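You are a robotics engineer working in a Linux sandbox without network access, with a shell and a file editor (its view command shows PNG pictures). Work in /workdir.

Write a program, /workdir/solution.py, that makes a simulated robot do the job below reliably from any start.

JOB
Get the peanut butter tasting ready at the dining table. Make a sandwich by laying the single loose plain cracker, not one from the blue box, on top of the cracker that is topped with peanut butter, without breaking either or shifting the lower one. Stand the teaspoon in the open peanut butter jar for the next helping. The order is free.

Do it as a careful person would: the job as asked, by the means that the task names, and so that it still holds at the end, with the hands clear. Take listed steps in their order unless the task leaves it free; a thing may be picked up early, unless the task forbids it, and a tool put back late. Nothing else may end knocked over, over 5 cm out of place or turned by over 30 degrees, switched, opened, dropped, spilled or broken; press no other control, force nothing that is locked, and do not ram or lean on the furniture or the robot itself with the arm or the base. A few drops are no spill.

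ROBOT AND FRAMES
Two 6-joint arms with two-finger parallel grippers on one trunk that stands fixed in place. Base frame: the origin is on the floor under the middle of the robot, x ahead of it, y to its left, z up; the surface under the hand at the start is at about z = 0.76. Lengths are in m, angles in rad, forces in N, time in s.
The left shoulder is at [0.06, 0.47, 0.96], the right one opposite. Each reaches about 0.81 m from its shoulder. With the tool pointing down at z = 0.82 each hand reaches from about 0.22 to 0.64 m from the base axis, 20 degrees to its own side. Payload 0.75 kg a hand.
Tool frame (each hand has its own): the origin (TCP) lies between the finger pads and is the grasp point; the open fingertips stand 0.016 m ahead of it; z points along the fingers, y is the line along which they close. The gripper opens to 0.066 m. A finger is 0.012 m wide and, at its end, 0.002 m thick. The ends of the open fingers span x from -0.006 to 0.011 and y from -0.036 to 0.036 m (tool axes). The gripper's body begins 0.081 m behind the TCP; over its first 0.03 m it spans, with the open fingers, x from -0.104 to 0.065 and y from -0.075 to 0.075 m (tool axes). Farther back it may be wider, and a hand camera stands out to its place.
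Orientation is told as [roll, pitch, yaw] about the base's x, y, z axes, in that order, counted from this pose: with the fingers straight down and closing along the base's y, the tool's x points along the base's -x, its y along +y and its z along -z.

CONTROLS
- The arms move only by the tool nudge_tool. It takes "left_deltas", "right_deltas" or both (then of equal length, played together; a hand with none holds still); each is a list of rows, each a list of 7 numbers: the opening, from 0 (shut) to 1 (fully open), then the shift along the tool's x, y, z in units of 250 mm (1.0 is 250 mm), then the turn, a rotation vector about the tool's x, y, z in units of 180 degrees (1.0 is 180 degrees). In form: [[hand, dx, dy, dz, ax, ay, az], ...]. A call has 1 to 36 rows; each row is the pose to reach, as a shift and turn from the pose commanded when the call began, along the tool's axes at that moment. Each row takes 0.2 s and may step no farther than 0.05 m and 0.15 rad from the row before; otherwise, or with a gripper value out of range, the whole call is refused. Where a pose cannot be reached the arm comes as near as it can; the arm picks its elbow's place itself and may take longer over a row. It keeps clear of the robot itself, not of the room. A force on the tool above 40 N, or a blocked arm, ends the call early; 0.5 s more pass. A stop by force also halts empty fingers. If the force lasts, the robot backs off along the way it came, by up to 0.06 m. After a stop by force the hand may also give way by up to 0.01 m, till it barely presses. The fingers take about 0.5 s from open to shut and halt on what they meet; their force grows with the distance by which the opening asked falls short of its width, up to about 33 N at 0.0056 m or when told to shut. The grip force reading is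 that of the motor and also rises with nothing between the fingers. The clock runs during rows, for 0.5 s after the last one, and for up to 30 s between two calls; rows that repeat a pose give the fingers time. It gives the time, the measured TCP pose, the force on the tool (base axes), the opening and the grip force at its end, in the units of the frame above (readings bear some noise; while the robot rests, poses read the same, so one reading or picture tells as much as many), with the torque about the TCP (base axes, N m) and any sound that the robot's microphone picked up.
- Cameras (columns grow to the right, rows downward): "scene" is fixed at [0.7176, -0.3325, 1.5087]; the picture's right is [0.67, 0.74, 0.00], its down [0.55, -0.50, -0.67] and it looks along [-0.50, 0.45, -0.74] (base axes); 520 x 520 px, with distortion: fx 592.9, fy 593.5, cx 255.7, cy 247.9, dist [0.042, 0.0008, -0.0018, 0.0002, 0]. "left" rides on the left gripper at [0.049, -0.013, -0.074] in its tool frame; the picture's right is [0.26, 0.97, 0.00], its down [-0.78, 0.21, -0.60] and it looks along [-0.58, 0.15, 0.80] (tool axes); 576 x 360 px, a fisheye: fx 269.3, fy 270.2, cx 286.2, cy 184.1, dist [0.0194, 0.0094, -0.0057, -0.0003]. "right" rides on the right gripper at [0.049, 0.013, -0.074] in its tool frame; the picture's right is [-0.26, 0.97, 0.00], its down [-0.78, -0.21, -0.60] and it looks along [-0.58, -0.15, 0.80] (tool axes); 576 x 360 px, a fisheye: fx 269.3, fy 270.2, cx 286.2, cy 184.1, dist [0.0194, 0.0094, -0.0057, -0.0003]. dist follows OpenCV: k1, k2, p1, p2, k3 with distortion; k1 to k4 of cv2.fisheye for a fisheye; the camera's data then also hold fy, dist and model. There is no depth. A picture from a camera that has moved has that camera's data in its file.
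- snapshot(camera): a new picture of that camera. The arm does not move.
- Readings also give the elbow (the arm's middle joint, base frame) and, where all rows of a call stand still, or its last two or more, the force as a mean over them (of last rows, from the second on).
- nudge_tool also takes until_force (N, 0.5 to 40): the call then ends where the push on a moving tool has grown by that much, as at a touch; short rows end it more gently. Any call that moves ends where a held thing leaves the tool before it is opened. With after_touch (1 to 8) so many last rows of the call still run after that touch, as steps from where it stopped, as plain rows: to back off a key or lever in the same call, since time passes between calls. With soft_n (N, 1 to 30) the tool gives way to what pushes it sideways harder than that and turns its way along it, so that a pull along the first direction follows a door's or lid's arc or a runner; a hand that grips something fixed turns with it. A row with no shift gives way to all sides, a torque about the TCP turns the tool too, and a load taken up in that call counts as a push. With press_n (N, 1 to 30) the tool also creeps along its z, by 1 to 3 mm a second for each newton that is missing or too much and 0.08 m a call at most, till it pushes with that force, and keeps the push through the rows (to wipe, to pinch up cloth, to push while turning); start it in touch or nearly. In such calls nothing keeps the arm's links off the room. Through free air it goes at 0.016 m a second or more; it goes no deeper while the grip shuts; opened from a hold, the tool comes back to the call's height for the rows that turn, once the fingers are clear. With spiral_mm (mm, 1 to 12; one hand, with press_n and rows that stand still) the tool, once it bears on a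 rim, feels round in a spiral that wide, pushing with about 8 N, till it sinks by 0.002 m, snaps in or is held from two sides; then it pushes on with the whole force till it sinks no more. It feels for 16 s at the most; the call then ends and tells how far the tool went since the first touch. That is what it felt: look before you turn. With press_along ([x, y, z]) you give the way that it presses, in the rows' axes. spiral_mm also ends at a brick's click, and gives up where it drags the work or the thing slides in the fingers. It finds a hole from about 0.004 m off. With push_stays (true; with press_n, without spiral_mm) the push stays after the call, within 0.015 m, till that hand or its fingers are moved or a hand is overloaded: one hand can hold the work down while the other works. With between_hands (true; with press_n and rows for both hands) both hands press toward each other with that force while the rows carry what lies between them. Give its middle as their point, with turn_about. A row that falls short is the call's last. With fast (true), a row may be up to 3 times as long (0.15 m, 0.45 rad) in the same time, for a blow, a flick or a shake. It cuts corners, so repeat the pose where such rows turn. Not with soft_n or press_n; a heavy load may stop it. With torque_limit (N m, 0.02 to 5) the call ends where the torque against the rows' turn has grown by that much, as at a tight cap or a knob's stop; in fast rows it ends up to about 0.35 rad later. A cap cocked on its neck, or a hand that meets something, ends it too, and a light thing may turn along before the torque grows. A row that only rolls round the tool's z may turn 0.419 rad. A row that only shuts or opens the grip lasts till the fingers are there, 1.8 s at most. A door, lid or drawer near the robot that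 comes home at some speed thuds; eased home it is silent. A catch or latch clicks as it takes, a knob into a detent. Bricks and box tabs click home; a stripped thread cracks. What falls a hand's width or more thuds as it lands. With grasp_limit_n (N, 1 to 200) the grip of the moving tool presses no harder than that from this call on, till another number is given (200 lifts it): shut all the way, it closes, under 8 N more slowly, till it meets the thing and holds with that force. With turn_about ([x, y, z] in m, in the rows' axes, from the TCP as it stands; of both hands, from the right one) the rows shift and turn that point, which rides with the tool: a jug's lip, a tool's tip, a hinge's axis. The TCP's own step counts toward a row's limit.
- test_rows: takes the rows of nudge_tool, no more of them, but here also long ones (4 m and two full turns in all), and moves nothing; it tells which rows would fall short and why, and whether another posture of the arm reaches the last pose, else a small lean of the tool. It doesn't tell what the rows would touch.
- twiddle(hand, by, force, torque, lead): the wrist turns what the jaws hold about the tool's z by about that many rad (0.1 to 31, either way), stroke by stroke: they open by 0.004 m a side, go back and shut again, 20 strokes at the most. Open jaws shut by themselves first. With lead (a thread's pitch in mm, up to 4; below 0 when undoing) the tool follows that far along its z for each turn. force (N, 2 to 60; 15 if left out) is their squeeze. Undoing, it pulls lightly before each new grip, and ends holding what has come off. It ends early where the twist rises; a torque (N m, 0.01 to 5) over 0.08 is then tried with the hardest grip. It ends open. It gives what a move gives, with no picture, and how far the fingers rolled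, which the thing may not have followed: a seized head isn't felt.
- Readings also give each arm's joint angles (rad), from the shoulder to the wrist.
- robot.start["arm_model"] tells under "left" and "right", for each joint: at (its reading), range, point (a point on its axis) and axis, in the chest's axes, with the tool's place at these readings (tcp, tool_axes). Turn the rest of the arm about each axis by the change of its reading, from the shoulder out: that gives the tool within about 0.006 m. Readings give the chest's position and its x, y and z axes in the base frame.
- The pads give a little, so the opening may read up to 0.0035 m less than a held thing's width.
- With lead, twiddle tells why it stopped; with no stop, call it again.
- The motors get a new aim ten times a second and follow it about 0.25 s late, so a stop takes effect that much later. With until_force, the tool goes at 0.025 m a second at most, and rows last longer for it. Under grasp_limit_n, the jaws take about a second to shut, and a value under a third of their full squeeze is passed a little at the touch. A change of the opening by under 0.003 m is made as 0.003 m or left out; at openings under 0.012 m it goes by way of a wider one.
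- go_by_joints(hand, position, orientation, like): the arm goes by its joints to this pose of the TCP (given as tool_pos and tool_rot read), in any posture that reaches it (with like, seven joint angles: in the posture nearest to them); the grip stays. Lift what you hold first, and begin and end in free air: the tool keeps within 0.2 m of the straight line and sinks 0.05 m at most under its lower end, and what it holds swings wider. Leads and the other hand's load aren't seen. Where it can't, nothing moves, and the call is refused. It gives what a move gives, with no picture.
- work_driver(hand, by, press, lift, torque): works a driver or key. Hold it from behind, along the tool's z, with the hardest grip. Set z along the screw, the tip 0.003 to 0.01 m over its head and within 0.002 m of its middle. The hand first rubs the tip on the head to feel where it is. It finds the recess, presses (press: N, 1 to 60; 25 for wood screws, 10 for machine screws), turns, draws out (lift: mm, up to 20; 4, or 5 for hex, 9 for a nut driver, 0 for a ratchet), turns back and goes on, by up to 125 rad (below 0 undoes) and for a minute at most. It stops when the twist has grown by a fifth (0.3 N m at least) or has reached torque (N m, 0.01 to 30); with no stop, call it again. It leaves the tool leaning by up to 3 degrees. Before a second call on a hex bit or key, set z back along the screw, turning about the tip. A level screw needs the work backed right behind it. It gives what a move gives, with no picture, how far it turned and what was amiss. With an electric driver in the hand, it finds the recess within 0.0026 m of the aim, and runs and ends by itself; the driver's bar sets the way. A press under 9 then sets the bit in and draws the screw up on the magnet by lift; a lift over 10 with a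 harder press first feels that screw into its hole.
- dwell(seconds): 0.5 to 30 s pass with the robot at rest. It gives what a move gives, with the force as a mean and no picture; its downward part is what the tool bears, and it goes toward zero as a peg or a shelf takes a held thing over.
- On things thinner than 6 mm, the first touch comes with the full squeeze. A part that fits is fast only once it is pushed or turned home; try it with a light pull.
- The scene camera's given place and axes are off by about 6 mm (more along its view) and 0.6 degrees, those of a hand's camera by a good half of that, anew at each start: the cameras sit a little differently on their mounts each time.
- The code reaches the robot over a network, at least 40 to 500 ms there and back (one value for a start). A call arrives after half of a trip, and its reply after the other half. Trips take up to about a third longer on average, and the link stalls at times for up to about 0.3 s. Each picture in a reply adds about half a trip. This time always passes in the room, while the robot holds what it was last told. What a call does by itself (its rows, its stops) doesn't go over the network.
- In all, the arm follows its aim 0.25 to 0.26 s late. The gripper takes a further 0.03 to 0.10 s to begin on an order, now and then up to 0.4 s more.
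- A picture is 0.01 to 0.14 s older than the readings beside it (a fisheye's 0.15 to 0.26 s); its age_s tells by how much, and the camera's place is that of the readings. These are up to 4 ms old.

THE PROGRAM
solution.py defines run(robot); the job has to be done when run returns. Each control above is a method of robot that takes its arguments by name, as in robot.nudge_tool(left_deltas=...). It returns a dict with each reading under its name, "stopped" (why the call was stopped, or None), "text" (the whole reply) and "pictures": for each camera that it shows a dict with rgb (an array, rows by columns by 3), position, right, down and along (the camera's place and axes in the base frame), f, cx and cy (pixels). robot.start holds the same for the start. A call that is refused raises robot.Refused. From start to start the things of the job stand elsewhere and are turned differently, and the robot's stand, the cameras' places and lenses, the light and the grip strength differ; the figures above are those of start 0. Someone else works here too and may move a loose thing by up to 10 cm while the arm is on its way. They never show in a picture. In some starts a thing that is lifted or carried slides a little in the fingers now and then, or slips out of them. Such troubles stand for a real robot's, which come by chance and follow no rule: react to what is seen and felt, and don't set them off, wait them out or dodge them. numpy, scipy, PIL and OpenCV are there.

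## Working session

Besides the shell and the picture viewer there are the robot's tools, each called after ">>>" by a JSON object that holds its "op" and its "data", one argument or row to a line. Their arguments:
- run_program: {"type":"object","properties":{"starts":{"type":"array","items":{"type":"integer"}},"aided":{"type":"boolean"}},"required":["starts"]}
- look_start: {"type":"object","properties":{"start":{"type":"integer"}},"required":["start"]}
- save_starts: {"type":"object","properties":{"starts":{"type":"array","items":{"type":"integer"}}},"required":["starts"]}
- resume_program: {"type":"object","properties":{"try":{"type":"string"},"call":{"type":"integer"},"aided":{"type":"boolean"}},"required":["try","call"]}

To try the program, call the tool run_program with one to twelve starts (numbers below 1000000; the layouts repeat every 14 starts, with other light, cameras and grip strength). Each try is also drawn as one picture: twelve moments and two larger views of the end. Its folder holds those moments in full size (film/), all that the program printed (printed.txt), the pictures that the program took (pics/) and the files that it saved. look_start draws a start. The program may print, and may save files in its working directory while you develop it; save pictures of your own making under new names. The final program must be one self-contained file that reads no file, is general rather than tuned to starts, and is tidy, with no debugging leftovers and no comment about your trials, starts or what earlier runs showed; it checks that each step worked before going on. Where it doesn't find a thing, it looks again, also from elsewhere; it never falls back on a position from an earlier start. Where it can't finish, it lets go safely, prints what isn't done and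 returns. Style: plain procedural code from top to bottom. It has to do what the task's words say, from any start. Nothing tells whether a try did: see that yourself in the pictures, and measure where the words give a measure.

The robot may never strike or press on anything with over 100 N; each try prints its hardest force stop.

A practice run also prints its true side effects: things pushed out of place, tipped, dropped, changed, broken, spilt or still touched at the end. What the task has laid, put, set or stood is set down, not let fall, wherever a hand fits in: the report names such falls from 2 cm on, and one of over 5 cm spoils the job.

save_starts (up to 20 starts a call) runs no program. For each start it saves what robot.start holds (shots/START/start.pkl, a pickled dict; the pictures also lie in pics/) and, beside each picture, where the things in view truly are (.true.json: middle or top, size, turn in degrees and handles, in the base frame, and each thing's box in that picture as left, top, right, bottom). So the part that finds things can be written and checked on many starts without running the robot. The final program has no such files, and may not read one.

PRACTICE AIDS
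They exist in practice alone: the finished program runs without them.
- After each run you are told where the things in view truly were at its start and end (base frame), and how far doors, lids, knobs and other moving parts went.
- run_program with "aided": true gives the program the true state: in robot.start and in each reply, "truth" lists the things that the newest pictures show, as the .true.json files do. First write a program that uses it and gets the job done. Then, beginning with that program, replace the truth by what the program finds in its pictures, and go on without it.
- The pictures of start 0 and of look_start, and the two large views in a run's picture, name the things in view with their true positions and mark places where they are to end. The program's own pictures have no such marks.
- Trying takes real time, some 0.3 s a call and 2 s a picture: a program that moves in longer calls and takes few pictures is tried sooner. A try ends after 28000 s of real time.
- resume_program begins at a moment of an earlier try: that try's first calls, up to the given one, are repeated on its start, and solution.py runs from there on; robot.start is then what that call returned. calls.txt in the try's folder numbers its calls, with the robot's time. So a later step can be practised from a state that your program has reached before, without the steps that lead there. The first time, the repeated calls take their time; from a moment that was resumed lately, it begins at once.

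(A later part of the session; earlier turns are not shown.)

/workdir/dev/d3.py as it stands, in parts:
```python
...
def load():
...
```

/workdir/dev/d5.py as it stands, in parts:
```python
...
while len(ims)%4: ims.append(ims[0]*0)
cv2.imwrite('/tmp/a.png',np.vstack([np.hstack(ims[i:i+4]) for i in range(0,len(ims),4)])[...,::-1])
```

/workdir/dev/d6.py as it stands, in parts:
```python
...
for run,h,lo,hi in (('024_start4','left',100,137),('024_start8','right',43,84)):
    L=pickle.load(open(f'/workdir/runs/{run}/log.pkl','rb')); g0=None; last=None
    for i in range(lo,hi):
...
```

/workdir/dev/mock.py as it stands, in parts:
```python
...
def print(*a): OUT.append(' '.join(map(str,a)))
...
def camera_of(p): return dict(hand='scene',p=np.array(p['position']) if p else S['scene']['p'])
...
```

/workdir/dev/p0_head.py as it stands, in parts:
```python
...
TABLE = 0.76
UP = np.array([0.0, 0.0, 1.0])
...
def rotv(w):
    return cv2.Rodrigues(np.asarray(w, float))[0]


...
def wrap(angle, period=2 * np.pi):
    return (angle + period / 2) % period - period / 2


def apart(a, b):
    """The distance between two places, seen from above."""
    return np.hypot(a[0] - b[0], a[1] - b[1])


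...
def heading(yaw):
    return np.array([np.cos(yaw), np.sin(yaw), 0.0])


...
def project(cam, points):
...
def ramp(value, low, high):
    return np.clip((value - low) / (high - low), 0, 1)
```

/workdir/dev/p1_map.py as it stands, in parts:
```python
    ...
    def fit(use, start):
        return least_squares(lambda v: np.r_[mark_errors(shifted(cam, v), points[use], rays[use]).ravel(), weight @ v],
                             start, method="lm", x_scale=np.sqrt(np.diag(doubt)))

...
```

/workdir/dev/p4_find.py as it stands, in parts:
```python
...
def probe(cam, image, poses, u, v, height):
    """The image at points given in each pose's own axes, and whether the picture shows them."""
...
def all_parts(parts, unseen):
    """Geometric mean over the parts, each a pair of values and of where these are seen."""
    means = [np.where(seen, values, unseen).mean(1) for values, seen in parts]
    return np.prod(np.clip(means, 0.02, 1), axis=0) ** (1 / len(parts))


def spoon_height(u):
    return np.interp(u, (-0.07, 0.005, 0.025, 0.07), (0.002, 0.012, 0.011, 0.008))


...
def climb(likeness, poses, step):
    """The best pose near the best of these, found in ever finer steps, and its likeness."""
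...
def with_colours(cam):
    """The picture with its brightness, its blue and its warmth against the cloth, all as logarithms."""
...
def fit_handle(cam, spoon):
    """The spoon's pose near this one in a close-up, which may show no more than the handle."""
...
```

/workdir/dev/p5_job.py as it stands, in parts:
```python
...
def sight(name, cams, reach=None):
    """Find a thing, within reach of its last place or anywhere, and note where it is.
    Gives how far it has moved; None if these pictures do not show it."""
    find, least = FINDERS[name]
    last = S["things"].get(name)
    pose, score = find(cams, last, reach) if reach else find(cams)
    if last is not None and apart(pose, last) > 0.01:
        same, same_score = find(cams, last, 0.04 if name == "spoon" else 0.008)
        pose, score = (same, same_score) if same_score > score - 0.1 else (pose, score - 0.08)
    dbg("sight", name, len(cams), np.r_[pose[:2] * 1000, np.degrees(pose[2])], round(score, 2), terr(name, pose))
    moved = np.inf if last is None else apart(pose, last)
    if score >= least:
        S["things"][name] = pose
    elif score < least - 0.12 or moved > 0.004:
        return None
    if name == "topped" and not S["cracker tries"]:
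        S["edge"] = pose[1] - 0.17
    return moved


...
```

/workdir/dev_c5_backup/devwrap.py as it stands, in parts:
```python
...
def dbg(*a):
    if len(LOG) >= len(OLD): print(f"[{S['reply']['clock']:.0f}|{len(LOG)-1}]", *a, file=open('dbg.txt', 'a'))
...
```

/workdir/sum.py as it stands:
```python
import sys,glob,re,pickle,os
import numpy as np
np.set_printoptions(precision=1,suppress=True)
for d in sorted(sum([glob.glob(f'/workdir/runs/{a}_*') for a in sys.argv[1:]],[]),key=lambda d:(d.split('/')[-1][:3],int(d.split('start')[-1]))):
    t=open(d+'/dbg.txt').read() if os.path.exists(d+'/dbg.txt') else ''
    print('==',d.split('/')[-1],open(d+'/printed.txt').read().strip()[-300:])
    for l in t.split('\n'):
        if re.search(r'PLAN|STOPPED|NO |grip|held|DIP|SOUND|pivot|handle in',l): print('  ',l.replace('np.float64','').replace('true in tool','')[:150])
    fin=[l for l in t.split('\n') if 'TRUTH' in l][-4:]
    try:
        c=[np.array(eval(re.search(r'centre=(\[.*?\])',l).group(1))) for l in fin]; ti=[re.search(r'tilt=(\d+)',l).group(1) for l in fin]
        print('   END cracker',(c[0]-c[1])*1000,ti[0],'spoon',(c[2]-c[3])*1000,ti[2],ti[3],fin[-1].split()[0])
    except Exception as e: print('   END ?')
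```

>>> {"op": "run_program", "data": {
  "starts": [8,11,12,13],
  "aided": true
}}

```text
start 8: the program ran to its end; ended at 358 s after 139 calls; force stops 0; side effects: none; picture: runs/027_start8/film.png
truly, at the start (base frame, m): plain cracker middle [0.447, -0.013, 0.762], turned 102.0 degrees; topped cracker middle [0.524, -0.217, 0.762], turned -113.0 degrees; teaspoon middle [0.353, 0.013, 0.767], turned -76.0 degrees; peanut butter jar middle [0.329, 0.144, 0.808], turned -67.0 degrees; mini pumpkin middle [0.39, -0.528, 0.957], turned -160.0 degrees; peanut butter dollop middle [0.524, -0.218, 0.769]; browning dial middle [0.37, -0.457, 0.809], turned to 100.0 degrees (shut 0.0, open 250.0); frozen button middle [0.443, -0.474, 0.837], slid to -0.0 (shut 0.0, open 0.002)
truly, at the end (base frame, m): plain cracker middle [0.526, -0.219, 0.778], turned 66.0 degrees; topped cracker middle [0.524, -0.217, 0.762], turned -113.0 degrees; teaspoon middle [0.32, 0.131, 0.829], turned 59.0 degrees; peanut butter jar middle [0.329, 0.144, 0.808], turned -67.0 degrees; mini pumpkin middle [0.39, -0.528, 0.957], turned -160.0 degrees; browning dial middle [0.37, -0.457, 0.809], turned to 100.0 degrees (shut 0.0, open 250.0); frozen button middle [0.443, -0.474, 0.837], slid to -0.0 (shut 0.0, open 0.002); toaster lever middle [0.392, -0.578, 0.865], slid to -0.0 (shut 0.0, open 0.06); reheat button middle [0.443, -0.474, 0.813], slid to -0.0 (shut 0.0, open 0.002); cancel button middle [0.443, -0.474, 0.789], slid to -0.0 (shut 0.0, open 0.002); toaster middle [0.388, -0.601, 0.841], turned 172.0 degrees; mug middle [0.54, 0.465, 0.807], turned -160.0 degrees
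truly, parts that move: browning dial turns from 0 (shut) to 250 (open) degrees: 100 at the start, 100 to 100 on the way, 100 at the end; frozen button slides from 0 (shut) to 2 (open) mm: -0 at the start, -0 to -0 on the way, -0 at the end; reheat button slides from 0 (shut) to 2 (open) mm: -0 at the start, -0 to -0 on the way, -0 at the end; toaster lever slides from 0 (shut) to 60 (open) mm: -0 at the start, -0 to -0 on the way, -0 at the end; cancel button slides from 0 (shut) to 2 (open) mm: -0 at the start, -0 to -0 on the way, -0 at the end

start 11: the program ran to its end; ended at 166 s after 72 calls; force stops 0; side effects: none; picture: runs/027_start11/film.png
truly, at the start (base frame, m): plain cracker middle [0.325, -0.16, 0.762], turned 29.0 degrees; topped cracker middle [0.49, -0.213, 0.762], turned -10.0 degrees; teaspoon middle [0.318, -0.073, 0.767], turned 1.0 degrees; peanut butter jar middle [0.38, 0.078, 0.808], turned 31.0 degrees; peanut butter dollop middle [0.491, -0.213, 0.769]; mini pumpkin middle [0.39, -0.628, 0.957], turned -160.0 degrees; frozen button middle [0.443, -0.574, 0.837], slid to -0.0 (shut 0.0, open 0.002); browning dial middle [0.37, -0.557, 0.809], turned to 100.0 degrees (shut 0.0, open 250.0); jar lid middle [0.599, -0.156, 0.77], turned 180.0 degrees; reheat button middle [0.443, -0.574, 0.813], slid to -0.0 (shut 0.0, open 0.002); cancel button middle [0.443, -0.574, 0.789], slid to -0.0 (shut 0.0, open 0.002); tasting card middle [0.67, -0.218, 0.76], its own corners [[0.766, -0.172, 0.76], [0.597, -0.14, 0.76], [0.574, -0.264, 0.76], [0.743, -0.296, 0.76]], 100% lying open; pepper shaker cap middle [0.603, -0.582, 0.864], turned 180.0 degrees; pine cone middle [0.629, -0.609, 0.943], turned -160.0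 degrees; snack plate middle [0.565, 0.185, 0.77], turned 180.0 degrees; pepper shaker middle [0.603, -0.582, 0.826], turned 180.0 degrees
truly, at the end (base frame, m): plain cracker middle [0.489, -0.212, 0.778], turned -9.0 degrees; topped cracker middle [0.49, -0.213, 0.762], turned -10.0 degrees; teaspoon middle [0.377, 0.094, 0.829], turned -76.0 degrees; peanut butter jar middle [0.38, 0.078, 0.808], turned 31.0 degrees; mini pumpkin middle [0.39, -0.628, 0.957], turned -160.0 degrees; browning dial middle [0.37, -0.557, 0.809], turned to 100.0 degrees (shut 0.0, open 250.0); frozen button middle [0.443, -0.574, 0.837], slid to -0.0 (shut 0.0, open 0.002); peanut butter dollop middle [0.491, -0.213, 0.769]; reheat button middle [0.443, -0.574, 0.813], slid to -0.0 (shut 0.0, open 0.002); mug middle [0.54, 0.365, 0.807], turned -160.0 degrees; silk flower bunch middle [0.374, -0.755, 1.049], turned 180.0 degrees; cancel button middle [0.443, -0.574, 0.789], slid to -0.0 (shut 0.0, open 0.002); toaster lever middle [0.392, -0.678, 0.865], slid to -0.0 (shut 0.0, open 0.06)
truly, parts that move: frozen button slides from 0 (shut) to 2 (open) mm: -0 at the start, -0 to -0 on the way, -0 at the end; browning dial turns from 0 (shut) to 250 (open) degrees: 100 at the start, 100 to 100 on the way, 100 at the end; reheat button slides from 0 (shut) to 2 (open) mm: -0 at the start, -0 to -0 on the way, -0 at the end; cancel button slides from 0 (shut) to 2 (open) mm: -0 at the start, -0 to -0 on the way, -0 at the end; toaster lever slides from 0 (shut) to 60 (open) mm: -0 at the start, -0 to -0 on the way, -0 at the end

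start 12: the program ran to its end; ended at 228 s after 93 calls; force stops 0; side effects: none; picture: runs/027_start12/film.png
truly, at the start (base frame, m): plain cracker middle [0.329, -0.182, 0.762], turned 0.0 degrees; topped cracker middle [0.522, -0.303, 0.762], turned -58.0 degrees; teaspoon middle [0.261, 0.038, 0.767], turned 98.0 degrees; peanut butter jar middle [0.356, 0.072, 0.808], turned 72.0 degrees; peanut butter dollop middle [0.523, -0.304, 0.769]; mini pumpkin middle [0.39, -0.628, 0.957], turned -160.0 degrees; frozen button middle [0.443, -0.574, 0.837], slid to -0.0 (shut 0.0, open 0.002); browning dial middle [0.371, -0.556, 0.809], turned to 100.0 degrees (shut 0.0, open 250.0); reheat button middle [0.443, -0.574, 0.813], slid to -0.0 (shut 0.0, open 0.002); jar lid middle [0.599, -0.156, 0.77], turned -180.0 degrees; snack plate middle [0.565, 0.185, 0.77], turned 180.0 degrees; cancel button middle [0.443, -0.574, 0.789], slid to -0.0 (shut 0.0, open 0.002); tasting card middle [0.67, -0.218, 0.76], its own corners [[0.766, -0.171, 0.76], [0.597, -0.14, 0.76], [0.574, -0.264, 0.76], [0.743, -0.295, 0.76]], 100% lying open; toaster lever middle [0.392, -0.677, 0.865], slid to -0.0 (shut 0.0, open 0.06)
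truly, at the end (base frame, m): plain cracker middle [0.524, -0.301, 0.778], turned -61.0 degrees; topped cracker middle [0.522, -0.303, 0.762], turned -58.0 degrees; teaspoon middle [0.36, 0.073, 0.834], turned 96.0 degrees; peanut butter jar middle [0.356, 0.072, 0.808], turned 72.0 degrees; mini pumpkin middle [0.39, -0.628, 0.957], turned -160.0 degrees; browning dial middle [0.371, -0.556, 0.809], turned to 100.0 degrees (shut 0.0, open 250.0); frozen button middle [0.443, -0.574, 0.837], slid to -0.0 (shut 0.0, open 0.002); mug middle [0.54, 0.365, 0.807], turned -160.0 degrees; reheat button middle [0.443, -0.574, 0.813], slid to -0.0 (shut 0.0, open 0.002); peanut butter dollop middle [0.523, -0.304, 0.769]; silk flower bunch middle [0.374, -0.755, 1.049], turned 180.0 degrees; cancel button middle [0.443, -0.574, 0.789], slid to -0.0 (shut 0.0, open 0.002); toaster lever middle [0.392, -0.677, 0.865], slid to -0.0 (shut 0.0, open 0.06)
truly, parts that move: frozen button slides from 0 (shut) to 2 (open) mm: -0 at the start, -0 to -0 on the way, -0 at the end; browning dial turns from 0 (shut) to 250 (open) degrees: 100 at the start, 100 to 100 on the way, 100 at the end; reheat button slides from 0 (shut) to 2 (open) mm: -0 at the start, -0 to -0 on the way, -0 at the end; cancel button slides from 0 (shut) to 2 (open) mm: -0 at the start, -0 to -0 on the way, -0 at the end; toaster lever slides from 0 (shut) to 60 (open) mm: -0 at the start, -0 to -0 on the way, -0 at the end

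start 13: the program ran to its end; ended at 242 s after 106 calls; force stops 0; side effects: none; picture: runs/027_start13/film.png
truly, at the start (base frame, m): plain cracker middle [0.418, -0.155, 0.762], turned 164.0 degrees; topped cracker middle [0.527, -0.186, 0.762], turned 173.0 degrees; teaspoon middle [0.262, -0.016, 0.767], turned -155.0 degrees; peanut butter jar middle [0.332, 0.14, 0.808], turned -63.0 degrees; peanut butter dollop middle [0.526, -0.186, 0.769]; mini pumpkin middle [0.39, -0.528, 0.957], turned -160.0 degrees; browning dial middle [0.371, -0.456, 0.809], turned to 100.0 degrees (shut 0.0, open 250.0); frozen button middle [0.443, -0.474, 0.837], slid to -0.0 (shut 0.0, open 0.002); reheat button middle [0.443, -0.474, 0.813], slid to -0.0 (shut 0.0, open 0.002); cancel button middle [0.443, -0.474, 0.789], slid to -0.0 (shut 0.0, open 0.002); jar lid middle [0.599, -0.056, 0.77], turned -180.0 degrees; snack plate middle [0.565, 0.285, 0.77], turned 180.0 degrees; toaster lever middle [0.392, -0.577, 0.865], slid to -0.0 (shut 0.0, open 0.06); tasting card middle [0.67, -0.118, 0.76], its own corners [[0.766, -0.071, 0.76], [0.597, -0.04, 0.76], [0.574, -0.164, 0.76], [0.743, -0.195, 0.76]], 100% lying open; pepper shaker middle [0.603, -0.482, 0.826], turned 180.0 degrees; silk flower bunch middle [0.374, -0.655, 1.049], turned 180.0 degrees
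truly, at the end (base frame, m): plain cracker middle [0.527, -0.188, 0.778], turned 177.0 degrees; topped cracker middle [0.527, -0.186, 0.762], turned 173.0 degrees; teaspoon middle [0.343, 0.143, 0.827], turned 179.0 degrees; peanut butter jar middle [0.332, 0.14, 0.808], turned -63.0 degrees; mini pumpkin middle [0.39, -0.528, 0.957], turned -160.0 degrees; browning dial middle [0.371, -0.456, 0.809], turned to 100.0 degrees (shut 0.0, open 250.0); silk flower bunch middle [0.374, -0.655, 1.049], turned 180.0 degrees; reheat button middle [0.443, -0.474, 0.813], slid to -0.0 (shut 0.0, open 0.002); toaster lever middle [0.392, -0.577, 0.865], slid to -0.0 (shut 0.0, open 0.06); vase middle [0.38, -0.649, 0.976], turned 180.0 degrees; cancel button middle [0.443, -0.474, 0.789], slid to -0.0 (shut 0.0, open 0.002); toaster middle [0.389, -0.601, 0.841], turned 172.0 degrees; mug middle [0.54, 0.465, 0.807], turned -160.0 degrees
truly, parts that move: browning dial turns from 0 (shut) to 250 (open) degrees: 100 at the start, 100 to 100 on the way, 100 at the end; frozen button slides from 0 (shut) to 2 (open) mm: -0 at the start, -0 to -0 on the way, -0 at the end; reheat button slides from 0 (shut) to 2 (open) mm: -0 at the start, -0 to -0 on the way, -0 at the end; cancel button slides from 0 (shut) to 2 (open) mm: -0 at the start, -0 to -0 on the way, -0 at the end; toaster lever slides from 0 (shut) to 60 (open) mm: -0 at the start, -0 to -0 on the way, -0 at the end
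```

```bash
cd /workdir && python3 sum.py 027
```

```text
== 027_start8 
   [37|9] PLAN cracker ('right', array([282., -12.]))
   [68|21] grip 0.0529 6.6 [-0.4 -1.3  0.6]
   [78|27] held [ 0.4 -0.   1.2] [ 0.6 -1.9 -0.4] 0.8  [ 0.1 -2.1 13. ] yaw 66.0 tilt 1 open 0.0529
   [99|39] PLAN spoon ('left', 12, -1)
   [154|57] PLAN spoon ('left', 12, -1)
   [208|75] PLAN spoon ('right', 12, -1)
   [272|100] PLAN spoon ('left', 12, -1)
   [309|116] grip 0.0078 22.5 [ 1.6 -1.9  5.4]
   [311|117] DIP [60. 10.]
   [326|122] pivot -2 [64.4 46.7] [-2. -2.] [64.4 46.7]
   [336|128] pivot 24 [13.1 11.4] [24. 24.] [13.1 11.4]
   [353|135] handle in jar [26.3 58.8] [48.5 58.8]
   END cracker [ 2. -2. 16.] 9 spoon [ -9. -13.  21.] 70 0 [356|139]
== 027_start11 
   [26|7] PLAN cracker ('right', array([29.,  0.]))
   [53|17] grip 0.0529 5.6 [ 1.2 -0.2  0.5]
   [65|23] held [-0.2  0.4  0.9] [ 0.  -0.8  0.2] 0.8  [ 2.6  2.2 13.9] yaw -8.0 tilt 0 open 0.0529
   [84|34] PLAN spoon ('right', 8, 1)
   [114|48] grip 0.0072 31.8 [ 0.7  1.2 -0.1]
   [117|49] DIP [280.  10.]
   [127|54] pivot 4 [60.3 69. ] [4. 0.] [60.3 71.4]
   [138|61] pivot 4 [20.8  6.6] [ 4. 20.] [20.8  7.7]
   [161|68] handle in jar [89.1 17.9] [94.5 43.4]
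   END cracker [-1.  1. 16.] 15 spoon [-3. 16. 21.] 71 0 [164|72]
== 027_start12 
   [24|7] PLAN cracker ('right', array([0., 0.]))
   [53|17] grip 0.0529 5.7 [ 2.4 -0.9  1.9]
   [66|23] held [ 2.5 -0.1  2. ] [ 1.2 -1.7 -0.3] 0.7  [10.4 -3.2 16.5] yaw -61.0 tilt 2 open 0.0529
   [83|32] PLAN spoon ('right', 36, 1)
   [118|47] grip 0.0068 32.5 [ 3.2 -2.2 -0.6]
   [122|48]    STOPPED stopped in row 9 (right hand): the held thing left the tool; the commanded pose is now the measured one
   [142|56] PLAN spoon ('right', 18, 1)
   [174|70] grip 0.007 33.0 [-2.1 -3.3  0. ]
   [176|71] DIP [280.   0.]
   [189|76] pivot -4 [55.2 62.1] [-2. -6.] [59.5 62.2]
   [199|82] pivot -12 [ 5.1 20.6] [ 32. -12.] [ 9.3 20.6]
   [223|89] handle in jar [12.7 71. ] [61.4 71. ]
   END cracker [ 2.  2. 16.] 7 spoon [ 4.  1. 26.] 95 0 [226|93]
== 027_start13 
   [24|7] PLAN cracker ('right', array([345.,   0.]))
   [49|17] grip 0.0528 3.1 [-2.1  0.1  1.1]
   [58|23] held [-1.9  0.2  0.2] [ 0.5 -2.5 -0.1] 0.8  [ 1.1 -0.6 14.1] yaw 177.0 tilt 0 open 0.0528
   [75|33] PLAN spoon ('right', 12, -1)
   [119|49] PLAN spoon ('right', -24, -1)
   [152|64] grip 0.001 25.1 [4.9 3.5 7.4]
   [170|73] PLAN spoon ('right', -14, -1)
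   [201|87] grip 0.0074 24.9 [ 1.7 -0.7  0.4]
   [203|88] DIP [220.   0.]
   [214|93] pivot 8 [58.4 28.9] [ 8. 10.] [58.4 29.8]
   [237|102] handle in jar [33.1 75.4] [44.3 98.2]
   END cracker [ 0. -2. 16.] 8 spoon [11.  3. 19.] 108 0 [241|106]
```

```bash
cd /workdir && f(){ awk -F'[|\\]]' -v a=$2 -v b=$3 '$2>=a && $2<=b' runs/$1/dbg.txt | grep -v -E "sight|sandwich" | sed 's/ err \[.*\(-\?[0-9.]* *\)\{9,\}\]//' | cut -c1-130; }; f 027_start8 39 117 | grep -v "seen right [0-9][0-9]\|seen left [0-9][0-9]"; echo; f 027_start13 33 88| grep -v "seen right [0-9][0-9]\|seen left [0-9][0-9]"; echo; f 027_start12 36 50
```

```text
[99|39] PLAN spoon ('left', 12, -1)
[125|46]    NOT located left
[125|46] handle [ 8.2 -3.2  0.1] 0.64
[128|48]    NOT located left
[128|48] handle [-4.  15.8  1. ] 0.58
[154|57] PLAN spoon ('left', 12, -1)
[179|64]    NOT located left
[179|64] handle [ 9.8 -3.2  0.4] 0.63
[182|66]    NOT located left
[182|66] handle [-4.6 17.1  0.9] 0.59
[208|75] PLAN spoon ('right', 12, -1)
[234|82] handle [-2.4 -0.1  2.4] 0.62
[236|84]    seen right 4 [-0.3 -0.5 -0.8] [-0.1  0.1 -0. ]
[236|84] handle [-2.3 -3.2 -4.2] 0.59
[239|85]    settle [-0.3 -1.1 -3.2] [-0.3 -0.1  0.1] [5.0, 5.1, 4.2]
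[240|86]    settle [-2.4  0.4 -0.8] [-0.3  0.4  0.1] [-1.9, -6.1, -6.6]
[241|87]    settle [ 0.6  0.5 -0.9] [0.1 0.  0.2] [13.9, 24.5, -3.9]
[243|88]    down 0.001 [ 2.3 -1.2 -0.5] [0.4, 0.1, 7.3]
[244|89]    down 0.0035 [ 2.5 -0.2 -0.1] [-14.3, -26.3, 7.9]
[245|91]    NOT located right
[245|91] handle [  8.4 -32.3   1.3] 0.63
[272|100] PLAN spoon ('left', 12, -1)
[297|107]    NOT located left
[297|107] handle [-0.6  1.8  0.9] 0.7
[300|109]    NOT located left
[300|109] handle [-0.6  1.9  0.1] 0.69
[302|110]    settle [-1.7  0.9 -2.7] [ 0.1  0.  -0.1] [12.2, -22.0, -5.5]
[303|111]    settle [-0.2 -0.4  1.8] [ 0.1  0.  -0.1] [-3.4, 4.9, -6.8]
[305|112]    down 0.001 [ 0.7 -0.9  4.3] [-0.7, 1.8, 15.0]
[306|113]    down 0.0035 [ 1.4 -1.3  4.8] [-2.3, 2.5, 16.7]
[307|115]    NOT located left
[307|115] handle [-0.2  0.4 -0.1] 0.69
[309|116] grip 0.0078 22.5 [ 1.6 -1.9  5.4]
[309|116]    touch 5.430953912681447
[311|117] DIP [60. 10.]

[75|33] PLAN spoon ('right', 12, -1)
[95|39] handle [ 0.2 -2.  -0.1] 0.77
[97|41]    seen right 9 [-0.2 -0.1 -0.3] [-0. -0.  0.]
[97|41] handle [-29.   -2.3   6.2] 0.22
[119|49] PLAN spoon ('right', -24, -1)
[143|56] handle [ 0.6  1.2 -3.4] 0.65
[145|58] handle [ 1.4 -2.4  2. ] 0.66
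[147|59]    settle [ 1.3 -0.3 -0.7] [-0.1 -0.1 -0.2] [16.9, 18.5, -6.7]
[148|60]    down 0.001 [ 0.9 -0.6  0.3] [-2.9, -6.5, 6.1]
[150|61]    down 0.0035 [ 1.4 -0.   0.6] [-16.9, -20.6, 8.7]
[151|63] handle [-3.3 -0.7 -1.9] 0.6
[152|64] grip 0.001 25.1 [4.9 3.5 7.4]
[170|73] PLAN spoon ('right', -14, -1)
[191|79] handle [1.8 0.9 1.1] 0.76
[193|81] handle [1.  0.  1.4] 0.78
[196|82]    settle [ 1.4 -0.8 -0.4] [-0.1 -0.1 -0.1] [3.4, 4.7, 4.3]
[197|83]    down 0.001 [ 0.  -0.4  0. ] [4.5, 3.3, 8.6]
[198|84]    down 0.0035 [ 0.3 -0.1 -0.1] [1.9, 1.5, 13.4]
[199|86] handle [-1.9  1.  -0.4] 0.74
[201|87] grip 0.0074 24.9 [ 1.7 -0.7  0.4]
[201|87]    touch 0.39930266993304375
[203|88] DIP [220.   0.]

[104|38]    seen right 5 [ 0.5 -1.3 -2.6] [-0.4 -0.3 -0.1]
[104|38] handle [ 1.   2.  -2.9] 0.65
[107|40]    NOT located right
[107|40] handle [0.2 7.5 2.3] 0.55
[110|41]    settle [-2.2 -0.7 -1.5] [-0.3  0.1  0.3] [-6.9, -10.4, 5.3]
[112|42]    settle [ 0.   0.9 -0.4] [-0.   0.1 -0.1] [-7.1, -9.3, 4.5]
[113|43]    down 0.001 [ 1.2 -0.4 -0.2] [1.0, 2.4, 4.9]
[115|44]    down 0.0035 [ 1.1 -0.8 -1.1] [-8.0, -14.3, 9.5]
[116|46]    NOT located right
[116|46] handle [-0.4  1.7 -1.4] 0.46
[118|47] grip 0.0068 32.5 [ 3.2 -2.2 -0.6]
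[118|47]    touch -0.6166636754115773
[122|48]    STOPPED stopped in row 9 (right hand): the held thing left the tool; the commanded pose is now the measured one
```

```bash
cd /workdir/dev && cat > ov.py <<'E'
import sys,pickle,cv2,numpy as np
for f in ('p0_head','p1_map','p2_arm','p3_plan','p4_find'): exec(open(f+'.py').read())
np.set_printoptions(precision=1,suppress=True)
ims=[]
def outline(sp):
    u=np.linspace(-0.07,0.02,10); t=np.linspace(0,6.28,14); U=np.r_[u,0.046+0.024*np.cos(t)]; V=np.r_[0*u,0.0145*np.sin(t)]
    return np.c_[sp[0]+U*np.cos(sp[2])-V*np.sin(sp[2]),sp[1]+U*np.sin(sp[2])+V*np.cos(sp[2]),TABLE+spoon_height(U)]
for a in sys.argv[1:]:
    run,idx=a.split(':'); L=pickle.load(open(f'/workdir/runs/{run}/log.pkl','rb'))
    for i in map(int,idx.split(',')):
        n=L[i][1]['camera']; r=L[i][2]; c=camera_of(r['pictures'][n]); c.update(p=r['cam']['p'],R=r['cam']['R']); im=r['pictures'][n]['rgb'].copy()
        sp=r['cam']['things']['spoon']; fit,sc=fit_handle(with_colours(c),sp); t=[t for t in r['truth'] if t['name']=='teaspoon'][0]; tt=np.r_[t['centre'][:2],np.radians(t['yaw'])]
        print(run,i,'before-true',np.r_[(sp-tt)[:2]*1000,np.degrees(wrap(sp[2]-tt[2]))],'fit-true',np.r_[(fit-tt)[:2]*1000,np.degrees(wrap(fit[2]-tt[2]))],round(float(sc),2),t['tilt'],'h',round(c['p'][2]-TABLE,3))
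        for p,col in ((sp,(0,0,255)),(fit,(0,255,0))):
            for q in project(c,outline(p)): cv2.circle(im,tuple(np.clip(q,-999,999).astype(int).tolist()),2,col,-1)
        im=cv2.resize(im,(512,320),interpolation=cv2.INTER_AREA); cv2.putText(im,f'{run[-2:]}:{i}',(5,20),0,0.7,(255,0,0),2); ims.append(im)
while len(ims)%3: ims.append(ims[0]*0)
cv2.imwrite('/tmp/a.png',np.vstack([np.hstack(ims[i:i+3]) for i in range(0,len(ims),3)])[...,::-1])
E
python3 ov.py 027_start8:46,48,82,84,91 027_start13:41,56,58,63 027_start12:38,40,46
```

```text
027_start8 46 before-true [ 4.5 -5.  -0.9] fit-true [12.7 -8.2 -0.7] 0.64 0 h 0.144
027_start8 48 before-true [12.7 -8.2 -0.7] fit-true [8.7 7.6 0.3] 0.58 0 h 0.107
027_start8 82 before-true [ 4.5 -4.9 -1.1] fit-true [ 2.2 -5.   1.3] 0.62 0 h 0.141
027_start8 84 before-true [ 2.2 -5.   1.3] fit-true [-0.1 -8.2 -2.8] 0.59 0 h 0.106
027_start8 91 before-true [-0.1 -8.2 -2.8] fit-true [  8.3 -40.5  -1.6] 0.63 0 h 0.084
027_start13 41 before-true [-18.3  82.8   1.2] fit-true [-47.4  80.5   7.3] 0.22 18 h 0.109
027_start13 56 before-true [-1.5  0.   0.1] fit-true [-0.9  1.2 -3.3] 0.65 18 h 0.165
027_start13 58 before-true [-0.9  1.2 -3.3] fit-true [ 0.5 -1.2 -1.3] 0.66 18 h 0.131
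027_start13 63 before-true [ 0.5 -1.2 -1.3] fit-true [-2.9 -1.9 -3.2] 0.6 18 h 0.108
027_start12 38 before-true [-0.2 -1.7  0.3] fit-true [ 0.8  0.3 -2.6] 0.65 0 h 0.104
027_start12 40 before-true [ 0.8  0.3 -2.6] fit-true [ 1.1  7.9 -0.3] 0.55 0 h 0.077
027_start12 46 before-true [ 1.1  7.9 -0.3] fit-true [ 0.6  9.6 -1.7] 0.46 0 h 0.052
```

View /tmp/a.png

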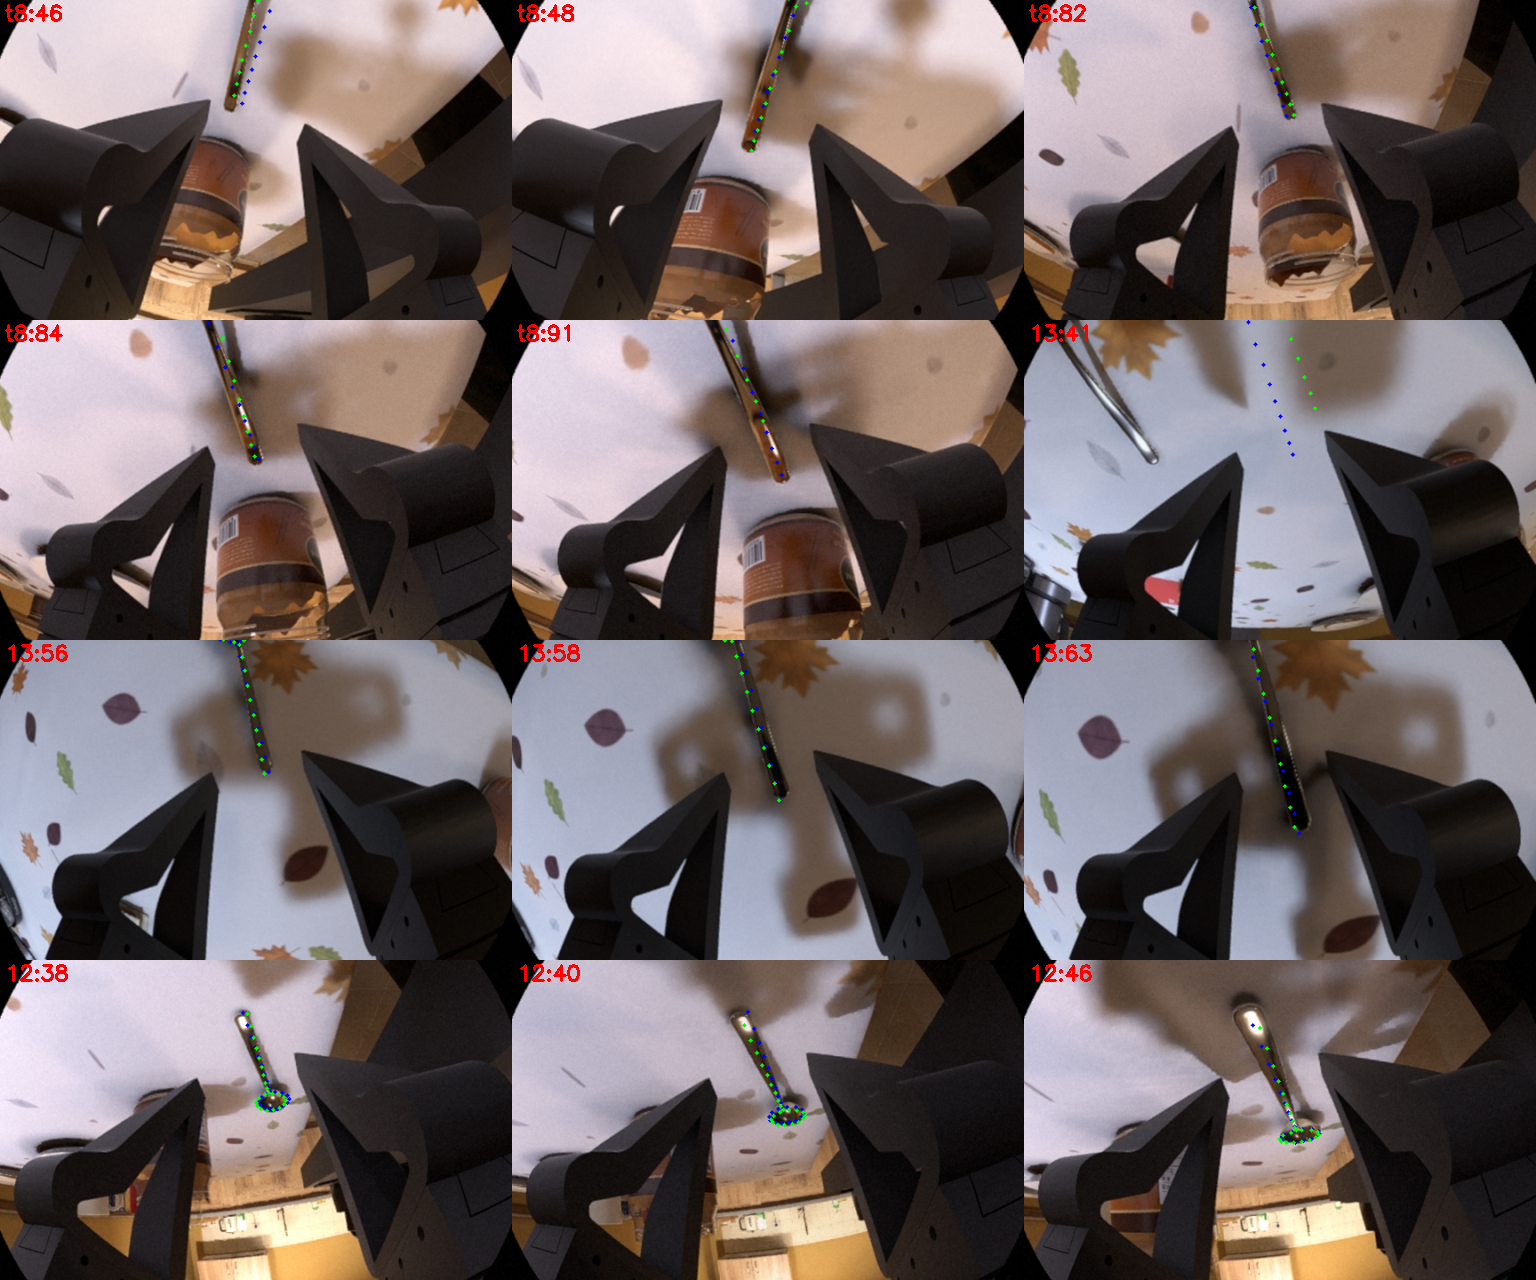

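```bash
cd /workdir/dev && python3 - <<'E'
import pickle
for run,idx in (('027_start13',(39,41,63,64,65,66,79,86,87,88)),('027_start12',(46,47,48,49,57))):
    L=pickle.load(open(f'/workdir/runs/{run}/log.pkl','rb'))
    for i in idx:
        r=L[i][2]; print(run,i,L[i][0],r.get('right_opening'),r.get('right_tool_pos'),[(t['centre'],t['yaw'],t['tilt'],t['foot_top_z'],t['handles']) for t in r['truth'] if t['name']=='teaspoon'])
H=pickle.load(open('handles.pkl','rb')); print(len(H),type(H[0]),[type(x) for x in H[0]], H[0][0] if not isinstance(H[0][0],dict) else H[0][0].keys())
E
grep -l handles.pkl *.py
```

```text
027_start13 39 snapshot None None [([0.277, -0.074, 0.767], -157.0, 17, [0.756, 0.779], [[0.295, -0.066, 0.767]])]
027_start13 41 snapshot None None [([0.283, -0.1, 0.767], -155.0, 18, [0.756, 0.779], [[0.3, -0.091, 0.767]])]
027_start13 63 snapshot None None [([0.283, -0.1, 0.767], -155.0, 18, [0.756, 0.779], [[0.3, -0.091, 0.767]])]
027_start13 64 nudge_tool 0.001 [0.328, -0.0752, 0.7837] [([0.285, -0.103, 0.77], -147.0, 91, [0.75, 0.791], [[0.302, -0.093, 0.769]])]
027_start13 65 nudge_tool 0.0141 [0.3282, -0.0752, 0.7837] [([0.293, -0.115, 0.767], -144.0, 13, [0.757, 0.778], [[0.309, -0.104, 0.767]])]
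027_start13 66 nudge_tool 0.0141 [0.3272, -0.076, 0.8216] [([0.293, -0.115, 0.767], -144.0, 13, [0.757, 0.778], [[0.309, -0.104, 0.767]])]
027_start13 79 snapshot None None [([0.293, -0.115, 0.767], -144.0, 13, [0.757, 0.778], [[0.309, -0.104, 0.767]])]
027_start13 86 snapshot None None [([0.293, -0.115, 0.767], -144.0, 13, [0.757, 0.778], [[0.309, -0.104, 0.767]])]
027_start13 87 nudge_tool 0.0074 [0.3292, -0.0819, 0.777] [([0.294, -0.116, 0.768], -144.0, 9, [0.757, 0.778], [[0.31, -0.105, 0.767]])]
027_start13 88 nudge_tool 0.0074 [0.3268, -0.0825, 0.815] [([0.292, -0.117, 0.805], -144.0, 9, [0.796, 0.815], [[0.308, -0.105, 0.805]])]
027_start12 46 snapshot None None [([0.261, 0.038, 0.767], 98.0, 0, [0.76, 0.774], [[0.264, 0.019, 0.767]])]
027_start12 47 nudge_tool 0.0068 [0.267, 0.0012, 0.7793] [([0.263, 0.038, 0.767], 98.0, 2, [0.759, 0.775], [[0.266, 0.019, 0.767]])]
027_start12 48 nudge_tool 0.0 [0.2667, 0.001, 0.8186] [([0.264, 0.029, 0.767], 97.0, 3, [0.759, 0.775], [[0.267, 0.01, 0.767]])]
027_start12 49 nudge_tool 0.0 [0.2697, -0.0224, 0.854] [([0.264, 0.029, 0.767], 97.0, 3, [0.759, 0.775], [[0.267, 0.01, 0.767]])]
027_start12 57 nudge_tool 0.0661 [0.2318, -0.3283, 1.0804] [([0.264, 0.029, 0.767], 97.0, 3, [0.759, 0.775], [[0.267, 0.01, 0.767]])]
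c10.py
c11.pyTraceback (most recent call last):
  File "<stdin>", line 6, in <module>
KeyError: 0
```

```bash
cd /workdir/dev && python3 - <<'E'
import pickle,glob,re,numpy as np
exec(open('p0_head.py').read())
H=pickle.load(open('handles.pkl','rb')); print(len(H),{k:type(v).__name__ for k,v in H[0].items()})
E
cat c11.py | head -20
```

```text
52 {'run': 'str', 'i': 'int', 'cam': 'dict', 'sp': 'ndarray', 'T0': 'dict', 'T': 'dict'}
import sys,glob,pickle
src=''.join(open(f'/workdir/dev/{f}.py').read() for f in ('p0_head','p1_map','p2_arm','p3_plan','p4_find','p5_job','devwrap'))
for a,b in eval(sys.argv[1]) if len(sys.argv)>1 else []:
    assert a in src,a; src=src.replace(a,b)
exec(src); rng=np.random.default_rng(0); good=[];bad=[];errs=[]
for o in pickle.load(open('handles.pkl','rb')):
    if o['T']['centre']!=o['T0']['centre']: print('moved',o['run'],o['i']); continue
    cam=with_colours(dict(o['cam'],rgb=o['cam']['rgb'].astype(np.float32))); sp=o['sp']
    p,s=fit_handle(cam,sp); good.append(s); errs.append(rotv(-sp[2]*UP)@np.r_[(p-sp)[:2]*1000,np.degrees(p[2]-sp[2])])
    for _ in range(8):
        a=rng.uniform(0,6.3); d=rng.uniform(0.02,0.1); q=sp+np.r_[d*np.cos(a),d*np.sin(a),0]; p,s=fit_handle(cam,q)
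        if np.linalg.norm((p-q)[:2])<0.015 and np.linalg.norm((p-sp)[:2])>0.008: bad.append(s)
np.set_printoptions(precision=2); print(np.sort(good)); print(len(bad),np.sort(bad)[::-1][:25]); errs=np.array(errs); print(errs.mean(0),errs.std(0),np.abs(errs).max(0))
```

```bash
cd /workdir/dev && cat > d7.py <<'E'
import sys,pickle,cv2,glob,numpy as np,os
for f in ('p0_head','p1_map','p2_arm','p3_plan','p4_find'): exec(open(f+'.py').read())
np.set_printoptions(precision=2,suppress=True,linewidth=200)
H=[(o['run'][-6:].replace('art','')+':'+str(o['i']),dict(o['cam'],rgb=o['cam']['rgb'].astype(np.float32)),o['sp']) for o in pickle.load(open('handles.pkl','rb')) if o['T']['centre']==o['T0']['centre']]
for d in sorted(glob.glob('/workdir/runs/02[347]_*')+glob.glob('/workdir/runs/02[89]_*')+glob.glob('/workdir/runs/03*')):
    L=pickle.load(open(d+'/log.pkl','rb'))
    for l in open(d+'/dbg.txt'):
        if '] handle [' in l:
            i=int(l.split('|')[1].split(']')[0]); r=L[i][2]; c=camera_of(r['pictures'][L[i][1]['camera']]); c.update(p=r['cam']['p'],R=r['cam']['R']); sp=r['cam']['things']['spoon']
            t=[t for t in r['truth'] if t['name']=='teaspoon']
            if t and apart(t[0]['centre'],sp)<0.035: H.append((d.split('/')[-1].replace('start','')[1:]+':'+str(i),c,sp))
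if len(sys.argv)>1: exec(open(sys.argv[1]).read())
rng=np.random.default_rng(0); ims=[]; good=[]; bad=[]; rep=[]
for name,c,sp in H:
    cam=with_colours(c); p,s=fit_handle(cam,sp); good.append(s)
    for _ in range(2):
        q=sp+rotv(sp[2]*UP)@rng.uniform(-1,1,3)*[0.008,0.008,0.03]; p2,s2=fit_handle(cam,q); rep.append((apart(p2-0.044*heading(p2[2]),p-0.044*heading(p[2]))*1000,name))
    for _ in range(3):
        a=rng.uniform(0,6.3); dd=rng.uniform(0.025,0.1); q=sp+dd*heading(a); p2,s2=fit_handle(cam,q)
        if apart(p2,q)<0.022 and apart(p2,p)>0.008: bad.append(s2)
    U,V=np.meshgrid(np.arange(-0.09,-0.01,0.0005),np.arange(-0.011,0.011,0.0005))
    im=probe(cam,cam['rgb'],p[None],U.ravel(),V.ravel(),spoon_height(U.ravel()))[0].reshape(*U.shape,3).astype(np.uint8).copy()
    im[[0,1,2,3,-4,-3,-2,-1],40]=(0,255,0); im[22,[0,1,2,3,-4,-3,-2,-1]]=(0,255,0); cv2.putText(im,f'{name} {s:.2f}',(45,9),0,0.3,(0,0,255),1); ims.append(np.pad(im,((1,1),(1,1),(0,0))))
print(len(H),'good',np.sort(good)[:12],'bad',np.sort(bad)[::-1][:10],len(bad)); print([(round(a,1),n) for a,n in sorted(rep)[::-1][:12]])
while len(ims)%8: ims.append(ims[0]*0)
cv2.imwrite('/tmp/a.png',np.vstack([np.hstack(ims[i:i+8]) for i in range(0,len(ims),8)])[...,::-1])
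E
cat > /tmp/v2.py <<'E'
def handle_edges(cam, poses, u):
    """How sharply both edges of the handle show at these places along it."""
    half = np.interp(u, (-0.06, 0.005), (0.0042, 0.002))
    v = np.concatenate([-half - 0.0015, -half + 0.001, half - 0.001, half + 0.0015])
    blue, seen = probe(cam, cam["blue"], poses, np.tile(u, 4), v, np.tile(spoon_height(u), 4))
    left, left_in, right_in, right = np.split(blue, 4, axis=1)
    edges = np.tanh(1.5 * np.abs([left - left_in, right - right_in]))
    return np.sqrt(edges[0] * edges[1]) * ramp(np.minimum(left, right), -2.2, -1.4), seen[:, :len(u)]

def fit_handle(cam, spoon):
    slides = [(u, v, turn) for u in np.arange(-0.021, 0.022, 0.003) for v in np.arange(-0.012, 0.0121, 0.001) for turn in (-0.06, -0.03, 0, 0.03, 0.06)]
    seeds = spoon + np.array(slides) @ rotv(spoon[2] * UP).T
    def likeness(poses):
        parts = [handle_edges(cam, poses, u + step * np.arange(6)) for u, step in ((-0.067, 0.0015), (-0.057, 0.004), (-0.032, 0.008))]
        beyond, seen = handle_edges(cam, poses, -0.071 - 0.002 * np.arange(6))
        return all_parts(parts, 0.5) - 0.5 * (beyond * seen).mean(1) - 2 * np.linalg.norm(poses[:, :2] - spoon[:2], axis=1)
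    return climb(likeness, seeds, (0.001, 0.001, 0.015))
E
python3 d7.py; python3 d7.py /tmp/v2.py
```

```text
92 good [0.45 0.46 0.47 0.5  0.52 0.55 0.56 0.57 0.58 0.58 0.59 0.59] bad [0.68 0.67 0.66 0.66 0.65 0.64 0.63 0.61 0.61 0.6 ] 130
[(np.float64(33.5), '27_8:84'), (np.float64(32.4), '24_8:172'), (np.float64(20.4), 'st7:38'), (np.float64(18.7), 'st7:52'), (np.float64(13.7), '24_8:161'), (np.float64(13.2), '27_8:46'), (np.float64(12.6), 'st2:56'), (np.float64(12.6), '27_8:46'), (np.float64(11.4), 'st2:56'), (np.float64(11.1), 'st2:67'), (np.float64(10.4), 'st2:63'), (np.float64(10.4), 'st5:47')]
92 good [0.42 0.56 0.6  0.61 0.61 0.62 0.64 0.64 0.65 0.65 0.66 0.66] bad [0.63 0.63 0.62 0.6  0.57 0.55 0.52 0.52 0.51 0.5 ] 201
[(np.float64(10.5), '27_12:46'), (np.float64(10.1), '27_12:46'), (np.float64(6.3), '27_13:56'), (np.float64(6.0), 'st2:63'), (np.float64(3.7), '27_13:63'), (np.float64(2.7), '24_8:197'), (np.float64(2.3), '24_8:59'), (np.float64(2.1), '27_12:64'), (np.float64(2.1), '27_12:64'), (np.float64(1.5), 'st4:66'), (np.float64(1.5), 'st4:66'), (np.float64(1.5), '27_12:69')]
```

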